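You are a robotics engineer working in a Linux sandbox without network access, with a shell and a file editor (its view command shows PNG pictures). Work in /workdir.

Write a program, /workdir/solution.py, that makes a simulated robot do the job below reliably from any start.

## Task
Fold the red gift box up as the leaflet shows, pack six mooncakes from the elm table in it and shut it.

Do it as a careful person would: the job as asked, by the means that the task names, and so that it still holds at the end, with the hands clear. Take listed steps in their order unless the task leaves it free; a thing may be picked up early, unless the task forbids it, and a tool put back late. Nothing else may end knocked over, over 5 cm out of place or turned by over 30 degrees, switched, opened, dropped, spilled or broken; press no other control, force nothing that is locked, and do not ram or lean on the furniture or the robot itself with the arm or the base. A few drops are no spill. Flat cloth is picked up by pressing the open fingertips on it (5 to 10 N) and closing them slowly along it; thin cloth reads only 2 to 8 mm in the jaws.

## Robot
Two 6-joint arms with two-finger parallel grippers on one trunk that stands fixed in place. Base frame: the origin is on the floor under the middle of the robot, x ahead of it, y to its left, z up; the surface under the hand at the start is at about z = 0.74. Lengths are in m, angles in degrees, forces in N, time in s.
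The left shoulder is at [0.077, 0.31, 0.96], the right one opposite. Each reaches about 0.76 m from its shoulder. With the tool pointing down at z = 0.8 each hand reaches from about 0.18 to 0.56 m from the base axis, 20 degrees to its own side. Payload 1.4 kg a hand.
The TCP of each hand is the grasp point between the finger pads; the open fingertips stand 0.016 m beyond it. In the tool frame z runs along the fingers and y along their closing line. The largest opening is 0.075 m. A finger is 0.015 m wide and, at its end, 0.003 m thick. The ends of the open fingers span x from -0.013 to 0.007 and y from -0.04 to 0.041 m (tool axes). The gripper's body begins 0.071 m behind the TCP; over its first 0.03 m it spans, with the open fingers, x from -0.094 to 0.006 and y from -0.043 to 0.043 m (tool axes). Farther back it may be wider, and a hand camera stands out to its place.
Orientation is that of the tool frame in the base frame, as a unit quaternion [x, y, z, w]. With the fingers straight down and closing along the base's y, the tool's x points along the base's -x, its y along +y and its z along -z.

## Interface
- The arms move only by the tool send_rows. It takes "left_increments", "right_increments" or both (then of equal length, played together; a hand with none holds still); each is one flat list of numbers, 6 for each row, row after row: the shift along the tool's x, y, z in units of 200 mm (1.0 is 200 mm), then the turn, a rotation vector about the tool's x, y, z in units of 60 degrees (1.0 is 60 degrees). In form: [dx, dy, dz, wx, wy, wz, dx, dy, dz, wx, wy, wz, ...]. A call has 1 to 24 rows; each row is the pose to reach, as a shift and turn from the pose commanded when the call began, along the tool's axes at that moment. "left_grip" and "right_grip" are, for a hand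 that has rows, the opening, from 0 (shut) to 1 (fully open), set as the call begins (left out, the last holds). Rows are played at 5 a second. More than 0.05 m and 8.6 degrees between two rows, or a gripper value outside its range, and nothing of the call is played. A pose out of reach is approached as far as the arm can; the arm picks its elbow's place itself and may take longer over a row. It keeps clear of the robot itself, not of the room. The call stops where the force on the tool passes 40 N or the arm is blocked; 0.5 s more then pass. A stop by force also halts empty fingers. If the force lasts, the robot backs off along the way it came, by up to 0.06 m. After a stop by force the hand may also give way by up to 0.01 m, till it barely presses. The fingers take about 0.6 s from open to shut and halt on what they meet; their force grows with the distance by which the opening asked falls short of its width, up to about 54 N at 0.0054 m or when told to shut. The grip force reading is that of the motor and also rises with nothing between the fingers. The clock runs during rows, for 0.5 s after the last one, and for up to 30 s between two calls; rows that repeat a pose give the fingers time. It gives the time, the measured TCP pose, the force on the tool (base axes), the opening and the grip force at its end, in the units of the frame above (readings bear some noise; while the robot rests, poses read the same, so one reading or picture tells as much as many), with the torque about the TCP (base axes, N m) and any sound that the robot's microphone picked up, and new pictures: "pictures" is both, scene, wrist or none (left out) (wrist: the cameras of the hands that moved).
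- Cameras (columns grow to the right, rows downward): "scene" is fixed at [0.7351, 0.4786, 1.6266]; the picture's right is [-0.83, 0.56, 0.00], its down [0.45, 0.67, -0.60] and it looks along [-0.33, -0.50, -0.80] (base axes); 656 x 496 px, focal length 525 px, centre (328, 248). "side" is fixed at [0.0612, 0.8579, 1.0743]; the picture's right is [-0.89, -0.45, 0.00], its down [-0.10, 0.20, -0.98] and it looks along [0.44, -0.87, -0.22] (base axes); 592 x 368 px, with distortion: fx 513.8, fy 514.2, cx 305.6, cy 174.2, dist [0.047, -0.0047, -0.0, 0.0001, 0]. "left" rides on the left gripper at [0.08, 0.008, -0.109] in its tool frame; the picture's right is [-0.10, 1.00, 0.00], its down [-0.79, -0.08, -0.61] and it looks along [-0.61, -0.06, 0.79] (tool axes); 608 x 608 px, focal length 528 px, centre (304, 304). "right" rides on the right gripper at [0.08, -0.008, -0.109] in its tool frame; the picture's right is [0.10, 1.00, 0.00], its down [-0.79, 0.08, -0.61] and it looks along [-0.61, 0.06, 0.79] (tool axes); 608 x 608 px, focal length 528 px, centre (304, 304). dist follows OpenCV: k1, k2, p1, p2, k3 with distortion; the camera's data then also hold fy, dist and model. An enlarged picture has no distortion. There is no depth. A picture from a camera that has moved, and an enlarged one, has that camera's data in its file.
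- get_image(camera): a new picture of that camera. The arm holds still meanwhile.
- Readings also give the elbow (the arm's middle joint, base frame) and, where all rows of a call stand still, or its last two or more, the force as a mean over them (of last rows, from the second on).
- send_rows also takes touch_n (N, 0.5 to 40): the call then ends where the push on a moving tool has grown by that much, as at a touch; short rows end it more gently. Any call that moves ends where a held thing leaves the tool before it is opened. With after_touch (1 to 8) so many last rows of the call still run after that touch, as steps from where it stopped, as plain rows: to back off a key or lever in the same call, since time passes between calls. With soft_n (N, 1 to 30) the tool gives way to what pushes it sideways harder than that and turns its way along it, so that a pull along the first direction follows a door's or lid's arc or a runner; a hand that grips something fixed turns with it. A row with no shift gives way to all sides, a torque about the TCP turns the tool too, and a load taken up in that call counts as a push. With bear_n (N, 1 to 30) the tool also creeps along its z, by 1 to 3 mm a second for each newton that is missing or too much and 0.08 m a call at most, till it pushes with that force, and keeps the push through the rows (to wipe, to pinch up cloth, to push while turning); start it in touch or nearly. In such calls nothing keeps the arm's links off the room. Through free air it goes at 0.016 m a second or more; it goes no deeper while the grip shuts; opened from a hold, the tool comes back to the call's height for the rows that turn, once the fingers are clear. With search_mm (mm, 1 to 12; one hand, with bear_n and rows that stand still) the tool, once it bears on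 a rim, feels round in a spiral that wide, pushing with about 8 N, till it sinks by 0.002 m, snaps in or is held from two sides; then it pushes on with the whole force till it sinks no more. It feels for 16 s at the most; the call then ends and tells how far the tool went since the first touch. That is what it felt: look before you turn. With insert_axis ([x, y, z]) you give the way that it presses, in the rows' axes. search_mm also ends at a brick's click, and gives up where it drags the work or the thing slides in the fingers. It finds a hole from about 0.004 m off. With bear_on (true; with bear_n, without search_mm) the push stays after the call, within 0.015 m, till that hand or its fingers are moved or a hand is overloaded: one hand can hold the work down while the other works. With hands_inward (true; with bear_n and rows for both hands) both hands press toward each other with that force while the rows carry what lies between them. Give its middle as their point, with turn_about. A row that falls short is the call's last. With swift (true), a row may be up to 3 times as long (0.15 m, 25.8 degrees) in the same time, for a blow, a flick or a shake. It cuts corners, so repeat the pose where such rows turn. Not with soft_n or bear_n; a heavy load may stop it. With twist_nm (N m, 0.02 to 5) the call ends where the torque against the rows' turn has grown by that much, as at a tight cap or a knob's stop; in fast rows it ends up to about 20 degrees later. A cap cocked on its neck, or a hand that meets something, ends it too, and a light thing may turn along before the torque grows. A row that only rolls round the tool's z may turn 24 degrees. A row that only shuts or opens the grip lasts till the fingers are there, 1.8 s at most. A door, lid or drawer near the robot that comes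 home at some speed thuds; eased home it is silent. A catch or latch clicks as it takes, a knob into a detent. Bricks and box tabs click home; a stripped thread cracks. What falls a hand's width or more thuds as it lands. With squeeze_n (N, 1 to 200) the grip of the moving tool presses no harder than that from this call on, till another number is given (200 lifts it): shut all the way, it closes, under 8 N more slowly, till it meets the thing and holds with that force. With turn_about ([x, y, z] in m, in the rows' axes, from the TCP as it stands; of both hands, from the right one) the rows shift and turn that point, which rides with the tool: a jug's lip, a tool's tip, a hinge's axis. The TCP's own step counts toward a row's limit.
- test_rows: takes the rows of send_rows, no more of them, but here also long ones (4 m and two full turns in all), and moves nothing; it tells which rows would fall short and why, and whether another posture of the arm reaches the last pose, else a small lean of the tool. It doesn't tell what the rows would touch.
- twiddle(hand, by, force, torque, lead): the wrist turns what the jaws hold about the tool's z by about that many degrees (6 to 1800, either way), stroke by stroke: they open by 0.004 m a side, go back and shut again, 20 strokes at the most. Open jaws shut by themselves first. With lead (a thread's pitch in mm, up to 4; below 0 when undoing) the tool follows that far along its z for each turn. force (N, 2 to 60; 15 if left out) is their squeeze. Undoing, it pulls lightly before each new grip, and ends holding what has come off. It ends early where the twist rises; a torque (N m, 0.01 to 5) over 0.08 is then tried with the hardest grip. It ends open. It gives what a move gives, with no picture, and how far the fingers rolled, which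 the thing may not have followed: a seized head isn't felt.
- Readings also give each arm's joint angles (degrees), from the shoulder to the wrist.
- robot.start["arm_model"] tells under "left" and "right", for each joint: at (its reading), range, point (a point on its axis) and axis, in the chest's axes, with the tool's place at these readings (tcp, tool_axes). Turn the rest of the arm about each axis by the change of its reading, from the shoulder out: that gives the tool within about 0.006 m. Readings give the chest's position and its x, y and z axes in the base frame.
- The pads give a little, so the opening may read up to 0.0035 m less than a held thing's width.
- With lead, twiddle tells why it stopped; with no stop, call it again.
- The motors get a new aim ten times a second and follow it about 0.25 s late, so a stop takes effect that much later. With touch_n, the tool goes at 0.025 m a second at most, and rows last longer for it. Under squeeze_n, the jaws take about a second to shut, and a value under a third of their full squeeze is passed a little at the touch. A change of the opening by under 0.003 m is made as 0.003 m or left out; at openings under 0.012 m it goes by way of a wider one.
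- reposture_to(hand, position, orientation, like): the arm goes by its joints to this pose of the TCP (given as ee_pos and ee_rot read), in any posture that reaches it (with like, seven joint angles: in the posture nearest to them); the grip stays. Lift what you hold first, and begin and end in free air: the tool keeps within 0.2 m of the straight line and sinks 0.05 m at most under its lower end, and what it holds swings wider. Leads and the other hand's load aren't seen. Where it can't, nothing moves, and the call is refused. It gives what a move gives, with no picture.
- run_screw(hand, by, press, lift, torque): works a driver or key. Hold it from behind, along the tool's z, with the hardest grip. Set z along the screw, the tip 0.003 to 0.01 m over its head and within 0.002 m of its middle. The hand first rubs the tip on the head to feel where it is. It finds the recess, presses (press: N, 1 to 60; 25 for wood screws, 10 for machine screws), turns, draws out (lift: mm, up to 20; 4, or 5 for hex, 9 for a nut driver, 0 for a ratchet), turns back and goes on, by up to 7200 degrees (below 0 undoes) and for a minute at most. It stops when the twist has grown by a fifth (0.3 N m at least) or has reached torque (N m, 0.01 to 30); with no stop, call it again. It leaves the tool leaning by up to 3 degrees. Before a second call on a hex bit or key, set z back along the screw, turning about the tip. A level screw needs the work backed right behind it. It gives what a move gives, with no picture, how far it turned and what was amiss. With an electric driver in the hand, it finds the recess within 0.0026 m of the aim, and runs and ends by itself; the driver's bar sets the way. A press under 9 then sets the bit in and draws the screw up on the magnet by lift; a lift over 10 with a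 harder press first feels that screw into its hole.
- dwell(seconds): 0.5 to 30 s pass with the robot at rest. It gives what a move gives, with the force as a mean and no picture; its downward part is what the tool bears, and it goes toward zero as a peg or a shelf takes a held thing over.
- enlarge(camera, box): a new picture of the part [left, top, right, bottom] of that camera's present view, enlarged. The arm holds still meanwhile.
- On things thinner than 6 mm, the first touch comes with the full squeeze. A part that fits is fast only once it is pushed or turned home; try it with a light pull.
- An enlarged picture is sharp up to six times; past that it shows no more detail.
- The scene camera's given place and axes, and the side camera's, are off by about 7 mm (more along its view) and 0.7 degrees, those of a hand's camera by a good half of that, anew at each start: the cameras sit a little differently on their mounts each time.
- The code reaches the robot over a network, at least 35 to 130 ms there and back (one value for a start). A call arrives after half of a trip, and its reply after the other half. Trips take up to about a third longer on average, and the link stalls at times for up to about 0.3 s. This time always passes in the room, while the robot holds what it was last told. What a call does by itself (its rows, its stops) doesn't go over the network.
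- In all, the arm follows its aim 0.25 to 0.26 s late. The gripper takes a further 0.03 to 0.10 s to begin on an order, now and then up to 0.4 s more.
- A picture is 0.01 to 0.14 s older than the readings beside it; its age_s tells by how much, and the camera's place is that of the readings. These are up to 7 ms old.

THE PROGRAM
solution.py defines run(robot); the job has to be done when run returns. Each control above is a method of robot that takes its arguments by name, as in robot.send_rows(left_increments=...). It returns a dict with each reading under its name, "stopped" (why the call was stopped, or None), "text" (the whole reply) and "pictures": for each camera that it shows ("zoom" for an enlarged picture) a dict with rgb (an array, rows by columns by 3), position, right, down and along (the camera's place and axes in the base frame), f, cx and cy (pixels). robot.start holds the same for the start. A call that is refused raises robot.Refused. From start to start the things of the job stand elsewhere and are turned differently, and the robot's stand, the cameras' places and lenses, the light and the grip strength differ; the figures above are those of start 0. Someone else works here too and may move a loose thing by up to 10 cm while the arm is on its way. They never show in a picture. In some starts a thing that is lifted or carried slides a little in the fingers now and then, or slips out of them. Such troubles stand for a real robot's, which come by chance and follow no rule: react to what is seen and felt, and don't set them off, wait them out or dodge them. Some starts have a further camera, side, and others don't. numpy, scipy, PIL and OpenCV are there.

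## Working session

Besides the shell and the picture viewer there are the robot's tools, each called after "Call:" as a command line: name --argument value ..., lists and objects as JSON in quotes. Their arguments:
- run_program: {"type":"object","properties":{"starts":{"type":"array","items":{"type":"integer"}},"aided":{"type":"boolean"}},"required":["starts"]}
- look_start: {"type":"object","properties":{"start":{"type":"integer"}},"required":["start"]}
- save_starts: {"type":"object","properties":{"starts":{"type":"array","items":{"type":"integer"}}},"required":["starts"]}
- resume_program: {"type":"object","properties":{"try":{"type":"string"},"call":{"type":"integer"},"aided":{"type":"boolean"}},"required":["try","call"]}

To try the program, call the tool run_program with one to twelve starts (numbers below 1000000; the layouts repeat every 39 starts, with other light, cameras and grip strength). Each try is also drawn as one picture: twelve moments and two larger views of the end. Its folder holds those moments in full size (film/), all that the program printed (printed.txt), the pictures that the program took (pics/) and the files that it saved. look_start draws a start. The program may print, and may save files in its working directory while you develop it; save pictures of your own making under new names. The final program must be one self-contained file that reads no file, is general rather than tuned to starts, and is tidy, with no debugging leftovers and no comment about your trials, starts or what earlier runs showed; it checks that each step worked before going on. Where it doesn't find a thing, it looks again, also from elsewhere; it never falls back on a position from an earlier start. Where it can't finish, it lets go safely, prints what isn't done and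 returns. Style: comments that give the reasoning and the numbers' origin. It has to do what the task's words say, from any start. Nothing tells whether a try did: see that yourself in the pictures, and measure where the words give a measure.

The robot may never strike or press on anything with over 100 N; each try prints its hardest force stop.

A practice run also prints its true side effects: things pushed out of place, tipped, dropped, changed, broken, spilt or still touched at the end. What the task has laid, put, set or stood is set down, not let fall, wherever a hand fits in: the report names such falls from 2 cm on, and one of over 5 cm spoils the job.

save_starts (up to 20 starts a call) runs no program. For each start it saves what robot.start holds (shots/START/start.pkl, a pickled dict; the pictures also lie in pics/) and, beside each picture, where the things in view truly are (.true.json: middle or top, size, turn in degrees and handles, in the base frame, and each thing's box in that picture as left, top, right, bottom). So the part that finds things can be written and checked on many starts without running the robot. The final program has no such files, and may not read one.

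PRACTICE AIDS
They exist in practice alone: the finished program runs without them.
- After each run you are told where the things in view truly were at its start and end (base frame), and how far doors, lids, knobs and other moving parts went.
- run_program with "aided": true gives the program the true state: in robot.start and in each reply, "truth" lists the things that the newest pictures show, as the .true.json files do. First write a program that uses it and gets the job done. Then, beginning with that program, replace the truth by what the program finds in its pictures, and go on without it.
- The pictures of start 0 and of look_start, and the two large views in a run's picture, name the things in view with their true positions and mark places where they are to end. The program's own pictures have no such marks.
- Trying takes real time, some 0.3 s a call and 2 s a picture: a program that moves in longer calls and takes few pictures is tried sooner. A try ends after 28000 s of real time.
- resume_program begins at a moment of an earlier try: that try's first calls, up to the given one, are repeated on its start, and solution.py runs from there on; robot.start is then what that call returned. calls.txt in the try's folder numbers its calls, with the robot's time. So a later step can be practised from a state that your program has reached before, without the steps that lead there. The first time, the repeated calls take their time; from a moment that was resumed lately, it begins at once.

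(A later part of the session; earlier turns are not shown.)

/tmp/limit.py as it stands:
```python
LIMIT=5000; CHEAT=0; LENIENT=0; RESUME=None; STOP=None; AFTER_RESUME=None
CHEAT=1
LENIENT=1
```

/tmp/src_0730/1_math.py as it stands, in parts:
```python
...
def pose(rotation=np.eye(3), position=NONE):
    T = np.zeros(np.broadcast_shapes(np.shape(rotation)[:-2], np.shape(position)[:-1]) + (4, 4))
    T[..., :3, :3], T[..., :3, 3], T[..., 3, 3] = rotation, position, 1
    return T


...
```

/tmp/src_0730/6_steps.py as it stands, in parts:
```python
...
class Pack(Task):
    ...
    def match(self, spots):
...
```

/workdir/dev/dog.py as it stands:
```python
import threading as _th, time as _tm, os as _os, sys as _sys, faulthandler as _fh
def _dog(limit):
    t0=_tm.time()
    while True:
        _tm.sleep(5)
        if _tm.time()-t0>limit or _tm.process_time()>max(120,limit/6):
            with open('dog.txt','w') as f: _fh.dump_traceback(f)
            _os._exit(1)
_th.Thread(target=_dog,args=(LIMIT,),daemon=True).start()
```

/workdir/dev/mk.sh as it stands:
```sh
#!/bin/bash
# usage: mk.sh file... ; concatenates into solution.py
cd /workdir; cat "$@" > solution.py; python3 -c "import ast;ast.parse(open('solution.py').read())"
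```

```bash
cd /workdir; cat > dev/p.sh <<'E'
#!/bin/bash
# p.sh RUN FROMCALL TOCALL [width]: out.txt part
awk -v a=$2 -v b=$3 'match($0,/@[0-9]+/) {n=substr($0,RSTART+1,RLENGTH-1)+0; on=(n>=a && n<=b)} on' /workdir/runs/$1/out.txt | sed 's/; the commanded pose.*//; s/\[real.*//; s/ v[0-9]* [0-9.]*s//; s/stopped in row/row/; s/ (left hand)/L/; s/ (right hand)/R/; s/the held thing left the tool/slip/; s/VISION FAIL/VF/; s/fr89 ri[0-9]* in[0-9]* //; s/sN[89][0-9] sF[89][0-9] feN90 feF90 //; s/\.\( \|\]\)/\1/g; s/\[ */[/g; s/  */ /g' | cut -c1-${4:-170}
E
chmod +x dev/p.sh; grep -n "^c[0-9]@\|MoveCake" runs/095_start40/out.txt | cut -c1-120; dev/p.sh 095_start40 440 520; echo; dev/p.sh 095_start43 400 700
```

```text
56:c1@402 1.02 left (18, 195) (18, 150) [531. 296.]->[476.  11.] [real 1063 cpu 44]
58:c2@415 0.81 left (8, 195) (8, 60) [379. 315.]->[480.  72.] [real 1090 cpu 47]
60:c3@429 1.05 right (18, 195) (18, 195) [ 539. -302.]->[414.  25.] [real 1123 cpu 51]
62:c4@442 0.71 right (30, 195) (30, 225) [ 653. -283.]->[423.  81.] [real 1154 cpu 54]
64:MoveCake@456 1.03 left (40, 195) (40, 120) [675. 342.]->[524. 295.] [real 1189 cpu 58]
66:c5@468 0.77 left (18, 195) (18, 225) [524. 295.]->[357.  34.] [real 1217 cpu 61]
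69:MoveCake@478 1.04 left (30, 180) (30, 240) [615. 287.]->[524. 295.] [real 1238 cpu 65]
71:c5@490 1.02 left (8, 210) (8, 210) [524. 295.]->[357.  34.] [real 1264 cpu 68]
 look@442 t=807 B(0.420,0.061,171) ba11 li12 fl71 beN86 beF79 wN85 wF86 | err(8,-3,0.2) cakes 2+3
c4@442 0.71 right (30, 195) (30, 225) [653 -283]->[423 81] 
 look@456 t=833 B(0.420,0.062,171) ba11 li12 fl71 beN86 beF79 wN85 wF86 | err(8,-3,0.2) cakes 1+4
MoveCake@456 1.03 left (40, 195) (40, 120) [675 342]->[524 295] 
 look@468 t=861 B(0.420,0.062,171) ba11 li12 fl71 beN86 beF79 wN85 wF86 | err(8,-3,0.2) cakes 1+4
c5@468 0.77 left (18, 195) (18, 225) [524 295]->[357 34] 
 TROUBLE@472 the left jaws don't hold what they should in ['do:2394', 'pinch:1189', 'check_grip:1194']
 look@478 t=880 B(0.420,0.062,171) ba11 li12 fl71 beN86 beF79 wN85 wF86 | err(8,-3,0.2) cakes 1+4
MoveCake@478 1.04 left (30, 180) (30, 240) [615 287]->[524 295] 
 look@490 t=906 B(0.420,0.062,171) ba11 li12 fl71 beN86 beF79 wN85 wF86 | err(8,-4,0.2) cakes 1+4
c5@490 1.02 left (8, 210) (8, 210) [524 295]->[357 34] 
 look@515 t=940 B(0.419,0.061,171) ba11 li12 fl71 beN86 beF79 wN85 wF86 | err(9,-3,0.2) cakes 0+5

 look@412 t=784 B(0.424,0.038,163) ba12 li18 fl70 beN87 beF87 wN85 wF86 | err(7,6,-0.8) cakes 3+3
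c4@412 0.77 right (18, 225) (18, 225) [391 -390]->[430 57] 
 look@426 t=812 B(0.424,0.038,163) ba12 li18 fl70 beN87 beF87 wN85 wF86 | err(6,6,-0.8) cakes 2+4
c5@426 0.66 right (8, 180) (8, 210) [320 -401]->[358 19] 
 look@440 t=839 B(0.424,0.038,163) ba12 li18 fl70 beN87 beF87 wN85 wF86 | err(7,6,-0.9) cakes 1+5
c6@440 0.58 right (18, 120) (18, 225) [250 -248]->[374 74] 
 look@455 t=870 B(0.424,0.038,163) ba12 li18 fl70 beN87 beF87 wN85 wF86 | err(7,6,-0.9) cakes 0+6
Carry@455 1.02 left ('front', 0, 0, -1) -> (0.39,0.03,164) 
 look@470 t=891 B(0.393,0.032,165) ba12 li18 fl70 beN87 beF87 wN85 wF86 | err(8,6,-0.5) cakes 1+5
Carry@470 0.95 left ('front', 0, 0, -1) -> (0.36,0.03,172) 
 look@481 t=914 B(0.365,0.031,172) ba12 li17 fl70 beN87 beF87 wN85 wF86 | err(8,5,-0.6) cakes 1+4
c5@481 0.63 left (8, 210) (8, 210) [303 3]->[303 2] 
 look@498 t=939 B(0.365,0.031,172) ba12 li17 fl70 beN87 beF87 wN85 wF86 | err(8,5,-0.8) cakes 1+5
Carry@498 1.05 left ('front', 0, 0, -1) -> (0.36,0.03,188) 
 look@509 t=959 B(0.360,0.031,187) ba12 li17 fl70 beN87 beF87 wN85 wF86 | err(9,2,-0.0) cakes 1+5
c6@509 -0.04 left (8, 225) (8, 210) [300 43]->[300 43] 
 look@522 t=987 B(0.360,0.031,187) ba12 li17 fl70 beN87 beF87 wN85 wF86 | err(9,2,-0.0) cakes 0+6
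Carry@522 0.96 left ('front', 0.04, 0, -1) -> (0.39,0.03,164) 
 look@533 t=1005 B(0.392,0.030,164) ba12 li17 fl70 beN87 beF87 wN85 wF86 | err(7,5,-0.6) cakes 0+6
ShutLid@533 0.36 left (35, -1) (0, 1) 
 call 539 row 20L: slip
 call 542 row 3L: slip
 call 545 row 12L: slip
 look@572 t=1072 B(0.410,0.094,170) ba37 li26 fl59 beN87 beF87 wN85 wF86 | err(7,6,-0.3) ri-11 in+11 cakes 0+4
 look@588 t=1083 B(0.410,0.094,170) ba37 li26 fl59 beN87 beF87 wN85 wF86 | err(7,6,-0.3) ri-11 in+11 cakes 0+4
 look@600 t=1093 B(0.410,0.094,170) ba37 li26 fl59 beN87 beF87 wN85 wF86 | err(7,6,-0.3) ri-11 in+11 cakes 1+4
c5@600 0.22 left (50, 135) (50, 105) [518 76]->[460 48] 
 TROUBLE@604 the left jaws don't hold what they should in ['do:2394', 'pinch:1189', 'check_grip:1194']
 look@610 t=1114 B(0.425,0.071,190) ba39 li26 fl59 beN87 beF87 wN85 wF86 | err(9,2,-0.2) wN-8 ri-11 in+11 STALE? beN=11 wF=62 VF cakes 1+4
END
[sim 1114 calls 610 real 1554 cpu 116 rss 604]
```

```bash
cd /workdir; ls; wc -l src/*.py; ls tries 2>/dev/null | tail -15; cat dev/b.sh
```

```text
dev
pics
runs
shots
solution.py
src
start0
view
   189 src/1_math.py
   111 src/2_carton.py
    78 src/3_body.py
   574 src/4_sight.py
   518 src/5_cell.py
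   967 src/6_steps.py
    83 src/7_main.py
  2520 total
#!/bin/bash
# dev build: b.sh LIMIT [python assignments...]   e.g. b.sh 3000 'CHEAT=1' 'RESUME="/workdir/runs/x/cp/50.pkl"' 'STOP=lambda s,d:d.steps>=2'
cd /workdir; { echo "LIMIT=$1; CHEAT=0; LENIENT=0; RESUME=None; STOP=None; AFTER_RESUME=None"; shift; for a in "$@"; do echo "$a"; done; } > /tmp/limit.py
dev/mk.sh src/[1-7]_*.py /tmp/limit.py dev/dog.py dev/harness.py
```

```bash
cd /workdir; cat src/6_steps.py
```

```text
# ------------------------------------------------------------------------------------------------
# Taking hold of card. A crease is stiff up to some 25 degrees and soft beyond. Let go, it springs
# back to about 0.58 of the angle at which it was held, if that lasted 8 s or more; so a panel that
# is to stand square by itself is held near 147 degrees.

FLAT = np.eye(4)
SETTING = 9
OVER = 147
PANEL_LENGTH = {"side": 41.1 * MM, "inner": 40.1 * MM, "flap": 32.5 * MM}
SLANTS, FLIPS = (0, -20, 20, -35, 35, -50, 50), (1, -1)
AZIMUTHS = range(0, 360, 30)
FRONT, LID = ("front", "rim", "inner"), ("back", "lid", "flap")
# With its tabs in their slots, the front wall holds these creases fast.
LOCKED = {"front": 89.3, "rim": 80, "inner": 99, **{("side", s): 88.3 for s in (NEAR, FAR)},
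          **{("front ear", s): 89.7 for s in (NEAR, FAR)}}


def corner_rise(slant):
    """A slanted finger stands on a corner of its end, so its middle is higher."""
    return 4 * MM * abs(np.sin(np.radians(slant)))


class Bite:
    """A way for the jaws to take a panel: where along its crease, how slanted, and which way round."""

    def __init__(self, name, along, slant, flip):
        self.name, self.along, self.slant, self.flip = name, along, slant, flip
        self.axis = PANELS[name][2]
        self.out = cross(Z, self.axis)
        self.touch = (name, PANELS[name][0])

    def axes(self, slant):
        """The fingers on the flat panel's faces, pointing at its crease."""
        z = turn(Z, slant) @ -self.out
        return np.column_stack([cross(self.flip * Z, z), self.flip * Z, z])

    def held(self, folds, out, floor=FLAT, width=0.004, force=NONE):
        """The panel between the jaws, their tips so far out from the crease."""
        T = floor @ motion_of(self.name, folds) @ pose(self.axes(self.slant), on_panel(self.name, self.along, out))
        return Key(T, width, force, folds=folds, touch=self.touch, floor=floor)

    def edge(self, folds, floor):
        length_of_panel = PANEL_LENGTH[self.name if self.name in PANEL_LENGTH else self.name[0]]
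        return apply(floor @ motion_of(self.name, folds), on_panel(self.name, self.along, length_of_panel, -CARD / 2))

    def lift(self, shape, lean, push, loads):
        """Keys that take a panel off the table; shape gives the carton's folds and floor along the way.

        The outer finger lands beside the free edge and lifts it by friction. The edge hangs on a
        corner of the finger's end, so once there is room below, the hand slants and skews to walk
        that corner under it. Then the card slides in between the fingers.
        """
        clear, keys = 0.024 * 0.2 / self.edge(*shape(0.2))[2], []
        for share, width, depth, slant, skew in (
                (0, 0.07, 0, 0, -6), (0.8 * clear, 0.06, 0, 0, -6), (clear, 0.06, 0, self.slant, -6),
                (clear + 0.06, 0.045, 0, self.slant, 5), (0.6, 0.03, 0, self.slant, 2),
                (1, 0.019, 0, self.slant, 0), (1, 0.019, 0.024, self.slant, 0)):
            folds, floor = shape(share)
            edge = self.edge(folds, floor)
            rise = unit(self.edge(*shape(share + 0.01)) - edge)
            force = push * cross(self.axis, rise) + np.interp(share, [0, 0.4, 1], [0, *loads]) * rise
            R = turn(self.axis, 83 - (lean - 7) * share ** 2) @ turn(self.out, skew * np.sign(self.slant))
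            tip = edge + R @ (width / 2 * Z - (depth - corner_rise(slant)) * self.out)
            keys.append(Key(pose(R @ self.axes(slant), tip), width, force, -self.flip * width / 2 * Y, folds, self.touch, floor))
        beside = keys[0].but(0.012 * self.out, force=-6 * Z)
        return [beside.slack(0.05 * Z), beside, keys[0].but(force=keys[0].force - 4 * Z)] + keys[1:]

    def straddle(self, width, inside, press=8):
        """Both fingertips level with the floor, the inner one bearing on it so far inside the crease."""
        return self.held({self.name: 90}, 0).but(
            self.out * (width / 2 - inside) + (CARD / 2 + 1.25 * corner_rise(self.slant)) * Z,
            width=width, force=-press * Z, at=self.flip * width / 2 * Y, folds={})


LIFT_KEYS = 9
SIDE_HOLD = 0.022  # nearer to the crease, the inner finger would jam in the fold


def take_edge(cell, side, keys):
    """Play a lift and shut the jaws on the card."""
    cell.land(side, keys[1])
    cell.do(side, keys[2], pace=(0.008, 6, 3))
    for key in keys[3:LIFT_KEYS]:
        cell.do(side, key, pace=(0.012, 4, 5), grip=key.width)
    cell.pinch(side, key.but(force=key.force / 2))


def astride(bite, folds):
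    """The open jaws on both sides of a side's crease; the floor has to be pinned only if the side lies low."""
    key = bite.straddle(0.066, 0.012)
    return key if folds[bite.name] < 42 else key.slack(0.018 * Z)


def take_side(cell, side, bite):
    """The outer finger wipes a side upright as the jaws shut. Gives their distance from the crease.

    Up to some 60 degrees the side's edge sticks to the pad and lifts the hand, so the push stays on.
    """
    key = astride(bite, cell.belief.folds)
    if key.force.any():
        cell.land(side, key)
        for width, inside in ((0.04, 0.008), (0.02, 0.006), (0.01, 0.004)):
            key = bite.straddle(width, inside, 12)
            cell.do(side, key, grip=width, hold=2)
    else:
        cell.do(side, key)
        key = bite.held({bite.name: 90}, SIDE_HOLD, force=-2 * Z)
    cell.pinch(side, key)
    return np.clip(cell.tip(side)[2, 3] - CARD / 2, 0.014, 0.032)


def beak(wall, outer, across, force, slant, flip, folds=(), along=0.0):
    """The jaws at the front or back wall, seen from the side, in mm.

    outer is the outer fingertip, out from the box's middle and up; across leads from it to the
    other fingertip, inward and up; the force is inward and up too.
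    """
    s = 1 if wall == "back" else -1
    outer, across = MM * np.array([0, s * outer[0], outer[1]]), MM * np.array([0, -s * across[0], across[1]])
    R = turn(X, angle_about(-s * Y, across, X) + 90 * s) @ Bite(wall, 0, slant, flip).axes(slant)
    T = pose(R, outer + across / 2 + corner_rise(slant) * Z + along * X)
    return Key(T, length(across), (0, -s * force[0], force[1]), folds=folds, touch=FRONT + LID)


def outside(name, out, folds, off=0):
    """The y and z of a point so far out on a panel's outer face and so far off it, all in mm."""
    return apply(motion_of(name, folds), on_panel(name, 0, out * MM, -CARD / 2 - off * MM))[1:] / MM


def pressing(point, tilt, azimuth, roll, width, force, **rest):
    """The fingertips bearing on a level face."""
    R = aim(heading(azimuth, tilt), -heading(azimuth + roll))
    return Key(pose(R, np.asarray(point) + corner_rise(tilt) * Z), width, -force * Z, **rest)


# ------------------------------------------------------------------------------------------------
# The helping hand. The blank weighs next to nothing, so all but the sides need it held down.

class Hold(Task):
    """Both open fingertips bear on card that still lies flat."""

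    def __init__(self, cell, places, force, tilts=(0, 15, 30)):
        super().__init__(cell)
        self.grid, self.force = [places, tilts, AZIMUTHS, (0, 180)], force

    def keys(self, y, *lean):
        key = pressing([0, y, CARD], *lean, 0.06, self.force, touch=("floor",) + FRONT + LID)
        return [key.slack(0.07 * Z), key]

    def cost(self, y, tilt, azimuth, roll):
        return tilt / 300 + (tilt == 0 and roll > 0)

    def take_hold(self, way):
        self.cell.land(way.side, self.keys(*way.how)[1])

    def release(self, way):
        above, key = self.keys(*way.how)
        self.cell.do(way.side, key.slack(), above)

    def leave(self, way, rival):
        self.release(way)
        self.cell.travel({way.side: self.cell.lookouts(way.side, rival.swept)[0]})


class Pin(Hold):
    """The shut fingers bear on the far side, near enough to its crease to keep it flat while the floor tips."""

    def __init__(self, cell):
        super().__init__(cell, (0.045, 0.02, -0.02, -0.045), 16)
        self.grid[1:] = (5, 20, 35), AZIMUTHS, (0, -90, 90)

    def keys(self, y, *lean):
        key = pressing([-0.105, y, CARD], *lean, 0, self.force, touch=("floor", ("side", FAR)),
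                       folds={("side", FAR): RaiseSides.TIPPED}, floor=tipped(RaiseSides.TIPPED))
        return [key.slack(0.05 * Z, folds={}, floor=FLAT), key]

    def cost(self, y, tilt, azimuth, roll):
        return tilt / 300


class Clamp(Hold):
    """The jaws hold the finished front wall, which is stiff, from above."""

    THICKNESS = 9.4 * MM

    def __init__(self, cell):
        Task.__init__(self, cell)
        self.grid = [SLANTS, FLIPS, (0, -0.04, 0.04)]

    def keys(self, slant, flip, along):
        key = beak("front", (83, 26), (24, 0), (0, 0), slant, flip, along=along)
        return [key.but(0.05 * Z), key]

    def cost(self, slant, flip, along):
        return abs(slant) / 300 + 2 * abs(along)

    def take_hold(self, way):
        key = self.keys(*way.how)[1]
        self.cell.do(way.side, key, hold=1)
        self.cell.pinch(way.side, key, self.THICKNESS)

    def release(self, way):
        self.cell.let_go(way.side, self.keys(*way.how)[1], 0.024)


# ------------------------------------------------------------------------------------------------
# The leaflet's steps. Each one says what it expects of the creases; the next look finds the truth.

def tipped(angle):
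    """The floor's motion when it tips about the far side's crease."""
    return spin(HINGES["side", FAR], -angle)


class RaiseSides(Task):
    """Lift the near edge with the far side pinned: that creases both sides, so that fingers get behind them."""

    TIPPED = 52
    grid = [((30, 30), (38, 22)), (55, 74), (0, -0.03, 0.03), (-30, 30), FLIPS]
    together = [(np.s_[:LIFT_KEYS + 1], ALL)]

    def __init__(self, cell):
        super().__init__(cell)
        self.helper = Pin(cell)

    def keys(self, lift, release, *how):
        near, far, (tilt, lean) = ("side", NEAR), ("side", FAR), lift
        bite = Bite(near, *how)
        eased = bite.held({near: release}, 0.022)
        return (bite.lift(lambda u: ({near: 5 * u, far: tilt * u}, tipped(tilt * u)), lean, 4, (0.9, 1.5))
                + [bite.held({near: a, far: self.TIPPED}, 0.022, tipped(b)) for a, b in ((20, self.TIPPED), (50, 20), (80, 6))]
                + [bite.held({near: 95}, 0.022, force=-4 * Z), eased, eased.but(back=0.05, width=0.03)])

    def cost(self, lift, release, *how):
        """The side is best let go where it will rest, but near the robot's beam the hand can't lie so flat."""
        return (release - 55) / 150

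    def do(self, way, aid):
        cell, side, keys = self.cell, way.side, self.approach(way, aid)
        take_edge(cell, side, keys)
        keys = keys[LIFT_KEYS:]
        cell.do(side, keys[0])
        cell.wait(5)
        self.helper.leave(aid, way)
        cell.belief.expect({("side", NEAR): 53, ("side", FAR): 28})
        cell.do(side, *keys[1:3])
        cell.do(side, keys[3], pace=SLOW)
        cell.wait(4)
        cell.do(side, keys[4])
        cell.let_go(side, keys[4], 0.03)


class FoldSide(Task):
    """Pinch a side from above and lay it over onto the floor; pressed down, the table takes the reaction.

    A side that leans out holds its front ear up, and the front wall's rim would jam on that.
    """

    grid = [(0, -0.045, 0.045), SLANTS, FLIPS]

    def __init__(self, cell, name):
        self.cell, self.name, self.over = cell, name, OVER + 2 + 2 * min(cell.goes[name], 2)

    def keys(self, *how, out=SIDE_HOLD):
        bite = Bite(self.name, *how)
        start, eased = astride(bite, self.folds), bite.held({self.name: 88}, out + 0.002)
        return ([start.slack((0.065 - start.T[2, 3]) * Z), start]
                + [bite.held({self.name: a}, out, force=-4 * Z) for a in np.linspace(105, self.over, 3)]
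                + [eased, eased.but(back=0.05, width=0.03)])

    def cost(self, along, slant, flip):
        return abs(slant) / 400 + abs(along)

    def do(self, way, aid):
        cell, side = self.cell, way.side
        self.approach(way, aid)
        keys = self.keys(*way.how, out=take_side(cell, side, Bite(self.name, *way.how)))
        # The ears meet the floor before the side is quite over, and stay bent back a little.
        cell.belief.expect({self.name: 87, **{(ear, self.name[1]): -12 for ear in ("front ear", "back ear")
                                              if self.folds[ear, self.name[1]] < 20}})
        cell.do(side, *keys[2:5])
        cell.wait(SETTING)
        cell.do(side, keys[5])
        cell.let_go(side, keys[5], 0.03)


class FoldTab(Task):
    """An ear or a wing: the jaws come round it, shut, turn it over, bring it back to square and open."""

    def do(self, way, aid):
        cell, side, keys = self.cell, way.side, self.approach(way, aid)
        cell.do(side, keys[1], hold=1)
        cell.pinch(side, keys[2])
        cell.belief.expect({self.name: 0.58 * keys[5].folds[self.name]})
        cell.do(side, *keys[3:6], pace=(0.012, 7.5, 12))
        cell.check_grip(side)
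        cell.wait(SETTING)
        cell.do(side, keys[6], pace=(0.02, 7.5, 12))
        cell.let_go(side, keys[6], 0.022)
        self.helper.release(aid)


class FoldEar(FoldTab):
    """The wrist may start part of the way round, with the jaws opened wider, to spare its roll."""

    def __init__(self, cell, name):
        self.cell, self.name = cell, name
        # At a pinch the front wall pushes its ears home as it rises; the back wall would jam on its own.
        self.grid = [(OVER,) if name[0] == "back ear" else (OVER, 135), (0, 12, 24, 36), FLIPS, (0, 18, 34)]
        folds = self.folds
        places = (-0.1, -0.135) * (abs(folds["front"]) < 8) + (0.16, 0.19, 0.22) * (abs(folds["back"] + folds["lid"]) < 8)
        self.helper = Clamp(cell) if front_is_rolled(folds) else Hold(cell, places or (0,), 16)

    def keys(self, over, lean, flip, ahead):
        wall, rest = PANELS[self.name][0], self.folds[self.name]
        bite = Bite(self.name, 0, -self.name[1] * PANELS[self.name][2][0] * (90 - lean), flip)
        # A finger's heel slopes out at 36 degrees. Where it faces the crease, it has to clear the side.
        out = 0.024 + 0.017 * np.tan(np.radians(36 - lean)) * (bite.axes(bite.slant)[:, 0] @ bite.out > 0)

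        def at(angle, width=0.004):
            return bite.held({wall: self.folds[wall], self.name: angle}, out, width=width)

        first, skew = rest + ahead, np.tan(np.radians(ahead))
        start = at(first, 0.028 + 0.03 * skew)
        start = start.but(-flip * start.T[:3, 1] * (out + 0.004) * skew, folds={})
        return ([start.but(back=0.05), start] + [at(a) for a in np.linspace(first, over, 4)]
                + [at(86), at(86, 0.022).but(back=0.05)])

    def cost(self, over, lean, flip, ahead):
        return (OVER - over) / 40 + ahead / 200 + lean / 400


class CreaseRim(Task):
    """Crease the rim before the wall goes up: it is the stiffer of the two creases and would stay flat."""
< truncated lines 336-675 >
... [key.slack(0.05 * Z), key] + [moved(key, self.motion, u, force=pull) for u in (0.2, 0.6, 1)] + [end.slack(0.05 * Z)]

    def cost(self, y, x, tilt, azimuth, roll):
        return tilt / 200

    def do(self, way, aid):
        cell, keys = self.cell, {way.side: self.keys(*way.how), aid.side: self.helper.keys(*aid.how)}
        cell.travel({side: keys[side][0] for side in keys})
        cell.glance(way.side)
        cell.both({side: [k[1].slack(0.005 * Z), k[1].slack(-0.004 * Z), k[1]] for side, k in keys.items()})
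        cell.both({side: k[2:5] for side, k in keys.items()}, (0.015, 6, 6), hold=1)
        cell.both({side: [k[4].slack(), k[5]] for side, k in keys.items()}, STEADY)
        cell.belief.box = blend(cell.belief.box, self.goal, self.FOLLOWS)
        cell.belief.loosen(0.03)


class Carry(Task):
    """Once a wall stands, one hand slides the box by it."""

    FOLLOWS, STRIDES = 1, (1, 0.55)

    def __init__(self, cell, goal):
        super().__init__(cell)
        self.goal, self.motion = goal, inverse(cell.belief.box) @ goal
        walls = [("side", s) for s in (NEAR, FAR) if self.folds["side", s] > 15]
        self.grid = [["front"] if front_is_rolled(self.folds) else walls, (0, -0.04, 0.04), SLANTS, FLIPS]

    def keys(self, wall, along, slant, flip):
        if wall == "front":
            above, down = Clamp(self.cell).keys(slant, flip, along)
            key = down
        else:
            bite = Bite(wall, along, slant, flip)
            down, key = astride(bite, self.folds), bite.held({wall: 90}, SIDE_HOLD)
            above = down.slack((0.065 - down.T[2, 3]) * Z)
        end = moved(key, self.motion, 1)
        return ([above, down] + [moved(key.but(0.002 * Z), self.motion, u) for u in (0, 0.33, 0.67, 1)]
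                + [end, end.but(back=0.05, width=0.026)])

    def cost(self, wall, along, slant, flip):
        return abs(slant) / 300 + 2 * abs(along) + 0.3 * (self.folds[wall] < 45)

    def do(self, way, aid):
        cell, side, keys, (wall, *how) = self.cell, way.side, self.approach(way, aid), way.how
        if wall == "front":
            cell.do(side, keys[1], hold=1)
            cell.pinch(side, keys[1], Clamp.THICKNESS)
        else:
            take_side(cell, side, Bite(wall, *how))
            cell.belief.expect({wall: max(self.folds[wall], 48)})
        cell.do(side, *keys[2:7], pace=(0.012, 4, 8), hold=2)
        cell.let_go(side, keys[6])
        cell.belief.box = self.goal
        cell.belief.loosen(0.01)


GOOD, AMPLE = 0.45, 0.65  # a plan that scores less is a reason for a move; one that scores more can't gain by it
PLACES = grid(np.arange(0.36, 0.52, 0.03), np.arange(-0.06, 0.13, 0.03), range(140, 213, 8))


def in_the_way(cell, goal):
    """The cakes that the box would touch as it slides to a pose.

    None where it would touch the leaflet or the wall, or where its middle would leave the table.
    """
    room, box = cell.room, cell.belief.box
    outline = apply(fold(np.degrees(cell.belief["folds"]))[RIM_PANEL[::3]], RIM_AT[::3])
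    poses = blend(box, goal, np.linspace(0, 1, 9))
    points = spread(poses, outline)

    def tight(gaps):
        return gaps[-1] <= min(0.012, gaps[0] + 0.002) or gaps.min() <= min(0.008, gaps[0] - 0.002)

    if tight(np.min([cdist(points[:, ::3].reshape(-1, 3), room.leaflet).reshape(9, -1).min(1) - 0.003,
                     points[..., 1].min(1) - room.end - 0.01,
                     points[..., 0].mean(1) - room.edge - 0.025, poses[:, 0, 3] - room.edge - 0.045], 0)):
        return None
    return [cake for cake in room.loose if tight(from_cakes(points, cake[None]).min(1))]


def better_place(cell, task, now):
    """A move of the box after which a task scores clearly better than now, as a task with its plan; else None.

    Where cakes bar the only good way, the task is to put one of them aside.
    """
    box, best, to_beat, tests, options = cell.belief.box, None, -1, 0, []
    here = np.array([*box[:2, 3], yaw_of(box) % 360])
    costs = (length((PLACES - task.place) / [0.4, 0.5, 200]) + length((PLACES - here) / [2, 2, 800])
             + 3 * np.maximum(cell.room.edge + 0.105 - PLACES[:, 0], 0))  # the floor had better not overhang
    for place, cost in zip(PLACES, costs):
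        goal = on_table(*place)
        cakes = in_the_way(cell, goal) if length((place - here) / [0.02, 0.02, 6]) >= 1 else None
        if cakes is not None and (not cakes or now < 0.2):
            options.append((cost + 0.3 * len(cakes), goal, cakes))
    mover = Drag if max(cell.belief.folds["side", s] for s in (NEAR, FAR)) < 15 else Carry
    for cost, goal, cakes in sorted(options, key=lambda option: option[0]):
        if AMPLE - cost <= to_beat or tests >= 90:
            break
        tests += 1
        with cell.room.without(cakes):
            score = min(task.plan(goal, 16)[0], AMPLE)
        for stride in mover.STRIDES if score > max(now + 0.12, to_beat + cost) else ():
            with cell.room.without(cakes):
                move = mover(cell, blend(box, goal, stride))
                plan = move.plan(box, 20)
            if cakes and plan[0] > 0.2:
                move = MoveCake(cell, cakes[:1], resting_places(cell, cakes[0], goal))
                plan = move.plan(box)
            if plan[0] > 0.2:
                worth = score - cost - (1 - stride * mover.FOLLOWS) / 3
                if worth > to_beat:
                    best, to_beat = (move, plan), worth
                break
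            tests += 3
    return best


# ------------------------------------------------------------------------------------------------
# The cakes. Held with the same tilt at both ends of its way, a cake is set down level.

TILTS = (-20, -10, 0, 8, 18, 30, 40, 46, 50)  # any flatter, and the camera would touch the table
CAKE_SQUEEZE = 4                              # cakes keep a dent from 7 N on


class Put(Task):
    """The jaws round the upper part of a cake, whose top is given in the box frame."""

    grid = [TILTS, range(60, 301, 15)]
    place = FoldFlap.place

    def __init__(self, cell, top):
        self.cell, self.top, self.name = cell, top, (type(self).__name__, *np.round(top[:2], 1))
        self.by_tilt = {(side, way.how[0]): way for side in SIDES for way in self.ways(cell.belief.box, side, 120)[::-1]}

    def grasp(self, tilt, azimuth, width):
        tip = self.top - 0.017 * Z + 0.007 * heading(azimuth) * np.sin(np.radians(tilt))
        return Key(pose(aim(heading(azimuth, tilt), -heading(azimuth)), tip), width, touch=("floor",))

    def keys(self, *how):
        key = self.grasp(*how, 0.054)
        return [key.but(0.055 * Z), key.but(0.025 * Z), key]


class Pick(Put):
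    def __init__(self, cell, cake):
        self.cake = cake
        with cell.room.without([cake]):
            super().__init__(cell, apply(inverse(cell.belief.box), cake))

    def keys(self, *how):
        key = self.grasp(*how, 0.068)
        return [key.but(0.03 * Z, back=0.06), key.but(0.03 * Z), key]

    def pairs(self, put):
        """The ways to take this cake and to set it down that go together, each with its score."""
        return [(min(way.score, put.by_tilt[tilt].score), way, put.by_tilt[tilt])
                for tilt, way in self.by_tilt.items() if tilt in put.by_tilt]


def carriage(cell, side, start, end):
    """Keys from over one place to over another, with their margin and their cost.

    A cake may slip, so it goes round the lid and no higher than it and the hand have to.
    """
    box, folds, hand = cell.belief.box, cell.belief.folds, cell.hands[side]
    outline = apply(fold(np.degrees(cell.belief["folds"]))[RIM_PANEL], RIM_AT)
    cakes, rises, options = cell.room.all_cakes(box), np.arange(0, 0.13, 0.015), []
    tops, a, b = apply(inverse(box), cakes), start.T[:3, 3], end.T[:3, 3]

    def judge(shares, places, heights, berth):
        turns = turn(Z, shares * yaw_of(end.T @ inverse(start.T))) @ start.T[:3, :3]
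        keys = [Key(T, 2 * CAKE_RADIUS) for T in pose(turns, np.column_stack([places, heights]))]
        batch = Batch(keys, folds)
        q = cell.joints(side, batch, box)[0]
        clear = cell.clearance(side, batch, np.arange(len(keys)), box, q, q, cakes, berth)[0]
        return np.fmin(hand.spare(q), clear), keys

    for via in [(a + b)[:2] / 2, *grid((0.17, -0.17), (a[1], a[1] / 2))]:
        corners = np.array([a[:2], via, (via[0], (via[1] + b[1]) / 2), b[:2]])
        run = np.r_[0, np.cumsum(length(np.diff(corners, axis=0)))]
        shares = np.linspace(0, 1, int(run[-1] / 0.02) + 2)
        places = np.column_stack([np.interp(shares * run[-1], run, corners[:, k]) for k in (0, 1)])
        berth = np.minimum(0.25 * run[-1] * np.minimum(shares, 1 - shares), 0.012)
        below = np.maximum(np.where(cdist(places, outline[:, :2]) < 0.04, outline[:, 2], 0).max(1),
                           np.where(cdist(places, tops[:, :2]) < 0.062, tops[:, 2], 0).max(1, initial=0))
        heights = (below + 0.011 + a[2])[:, None] + rises
        shares_, places_, berth_ = (np.repeat(values, len(rises), 0) for values in (shares, places, berth))
        margins = judge(shares_, places_, heights.ravel(), berth_)[0].reshape(heights.shape)
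        lowest = np.argmax(margins > np.minimum(margins.max(1, keepdims=True) - 0.1, AMPLE), 1)
        heights = ndimage.maximum_filter1d(heights[:, 0] + rises[lowest], 3)
        margins, keys = judge(shares, places, heights, berth)
        options.append((margins.min(), 2 * heights.max() + 0.3 * run[-1], keys))
    return max(options, key=lambda option: min(option[0], AMPLE) - option[1])


def resting_places(cell, cake, goal):
    """The nearest free places for a cake that an arm reaches well, clear of the box's way to a goal.

    Other things lie on the table's left part, so there only a place where a cake has been will do.
    """
    room, box = cell.room, cell.belief.box
    places = grid(np.arange(room.edge + 0.05, 0.62, 0.03), np.arange(room.end + 0.07, 0.2, 0.03), [cake[2]])
    places = np.vstack([places, *room.vacated])
    motions = blend(box, goal, np.linspace(0, 1, 5))[:, None] @ fold(np.degrees(cell.belief["folds"]))
    with room.without([cake]):
        gaps = np.min([from_panels(motions, places).min((0, 1)) - 0.055, from_cakes(places, room.all_cakes(box)) - 0.045,
                       cdist(places, room.leaflet).min(1) - 0.08, length(places - cake) - 0.04], 0)
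    reach = length(abs(places[:, :2]) - [0.06, 0.3])  # from the nearer arm's foot
    order = np.argsort(length(places - cake) + 3 * np.maximum(abs(reach - 0.39) - 0.09, 0))
    return list(apply(inverse(box), places[order][gaps[order] > 0][:8]))


class MoveCake(Task):
    """Carry one of some cakes to one of some places, which are given in the box frame."""

    def __init__(self, cell, cakes, places):
        super().__init__(cell)
        self.picks = [Pick(cell, cake) for cake in cakes]
        with cell.room.without(cakes if len(cakes) == 1 else []):
            self.puts = [Put(cell, place) for place in places]

    def course(self, way, aid):
        with self.cell.room.without([way.task.cake]):
            return carriage(self.cell, way.side, way.task.keys(*way.how)[2], aid.task.keys(*aid.how)[2])

    def plan(self, box, count=8):
        def worth(score, way, aid):
            """Cakes that lie far off need a flat hand, for which the box has room only early on."""
            return min(score, AMPLE) - abs(way.how[0] - 18) / 400 + 0.1 * way.task.cake[0]

        options = [(-9, -9, None, None)]
        pairs = [pair for pick in self.picks for put in self.puts for pair in pick.pairs(put)]
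        for score, way, aid in sorted(pairs, key=lambda pair: -worth(*pair))[:count]:
            margin, cost, _ = self.course(way, aid)
            options.append((worth(min(score, margin), way, aid) - cost, min(score, margin), way, aid))
        return max(options, key=lambda option: option[0])[1:]

    def do(self, way, aid):
        cell, room, side, pick = self.cell, self.cell.room, way.side, way.task
        cell.travel({other(side): cell.lookouts(other(side), np.concatenate([way.swept, aid.swept]))[0],
                     side: pick.keys(*way.how)[0]})
        room.notice(cell.belief, cell.belief.admit(cell.picture(side)))
        near = [cake for cake in room.loose if length(cake - pick.cake) < 0.025]
        if not near:
            raise Trouble("a cake isn't where it was")
        pick.cake, pick.top = near[0], apply(inverse(cell.belief.box), near[0])
        picks, puts, keys = pick.keys(*way.how), aid.task.keys(*aid.how), self.course(way, aid)[2]
        cell.do(side, *picks[1:], pace=(0.014, 6, 8), hold=1)
        room.loose = [cake for cake in room.loose if cake is not pick.cake]
        cell.pinch(side, picks[2], 2 * CAKE_RADIUS, CAKE_SQUEEZE)
        try:
            cell.do(side, *keys, pace=(0.03, 7, 12), hold=1, holding=True)
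            cell.hands[side].anchor()
            cell.check_grip(side, 2 * CAKE_RADIUS)
            if in_tray(aid.task.top):
                cell.glance(side)
            cell.do(side, puts[2], pace=SLOW, hold=1, holding=True)
        except Trouble:
            # A cake that is still held goes back, or it would fall when the jaws open.
            if cell.hands[side].width > 0.03:
                nearest = np.argmin([length((key.T - cell.tip(side))[:3, 3]) for key in keys])
                cell.do(side, *keys[nearest::-1], picks[2], hold=1)
            raise
        cell.do(side, puts[2], grip=puts[2].width, squeeze_n=FULL_SQUEEZE, hold=2)
        if in_tray(aid.task.top):
            room.packed.append(aid.task.top)
        else:
            room.loose.append(apply(cell.belief.box, aid.task.top))
        room.vacated.append(pick.cake)
        cell.do(side, *puts[1::-1])


class Pack(MoveCake):
    """Bring a cake to the next free spot; one that has fallen into the box comes first."""

    def __init__(self, cell):
        room = cell.room
        strays = [cake for cake in room.loose if in_tray(apply(inverse(cell.belief.box), cake))]
        spots = [spot for spot in SPOTS if all(length(spot - cake) > 0.02 for cake in room.packed)]
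        super().__init__(cell, strays[:1] or room.loose, spots[:1])
        self.name = f"cake {len(room.packed) + 1}"

    def detour(self, now):
        """Where no wrist can do it in one go: a move of a cake or of the box that helps, with its plan; else None."""
        cell, box, put = self.cell, self.cell.belief.box, self.puts[0]
        for pick in self.picks:
            places = [place for place in resting_places(cell, pick.cake, box)
                      if any(pair[0] > max(now + 0.12, GOOD) for pair in Pick(cell, apply(box, place)).pairs(put))]
            move = MoveCake(cell, [pick.cake], places)
            plan = move.plan(box)
            if plan[0] > now + 0.12:
                return move, plan
        return better_place(cell, put, put.plan(box)[0])
```

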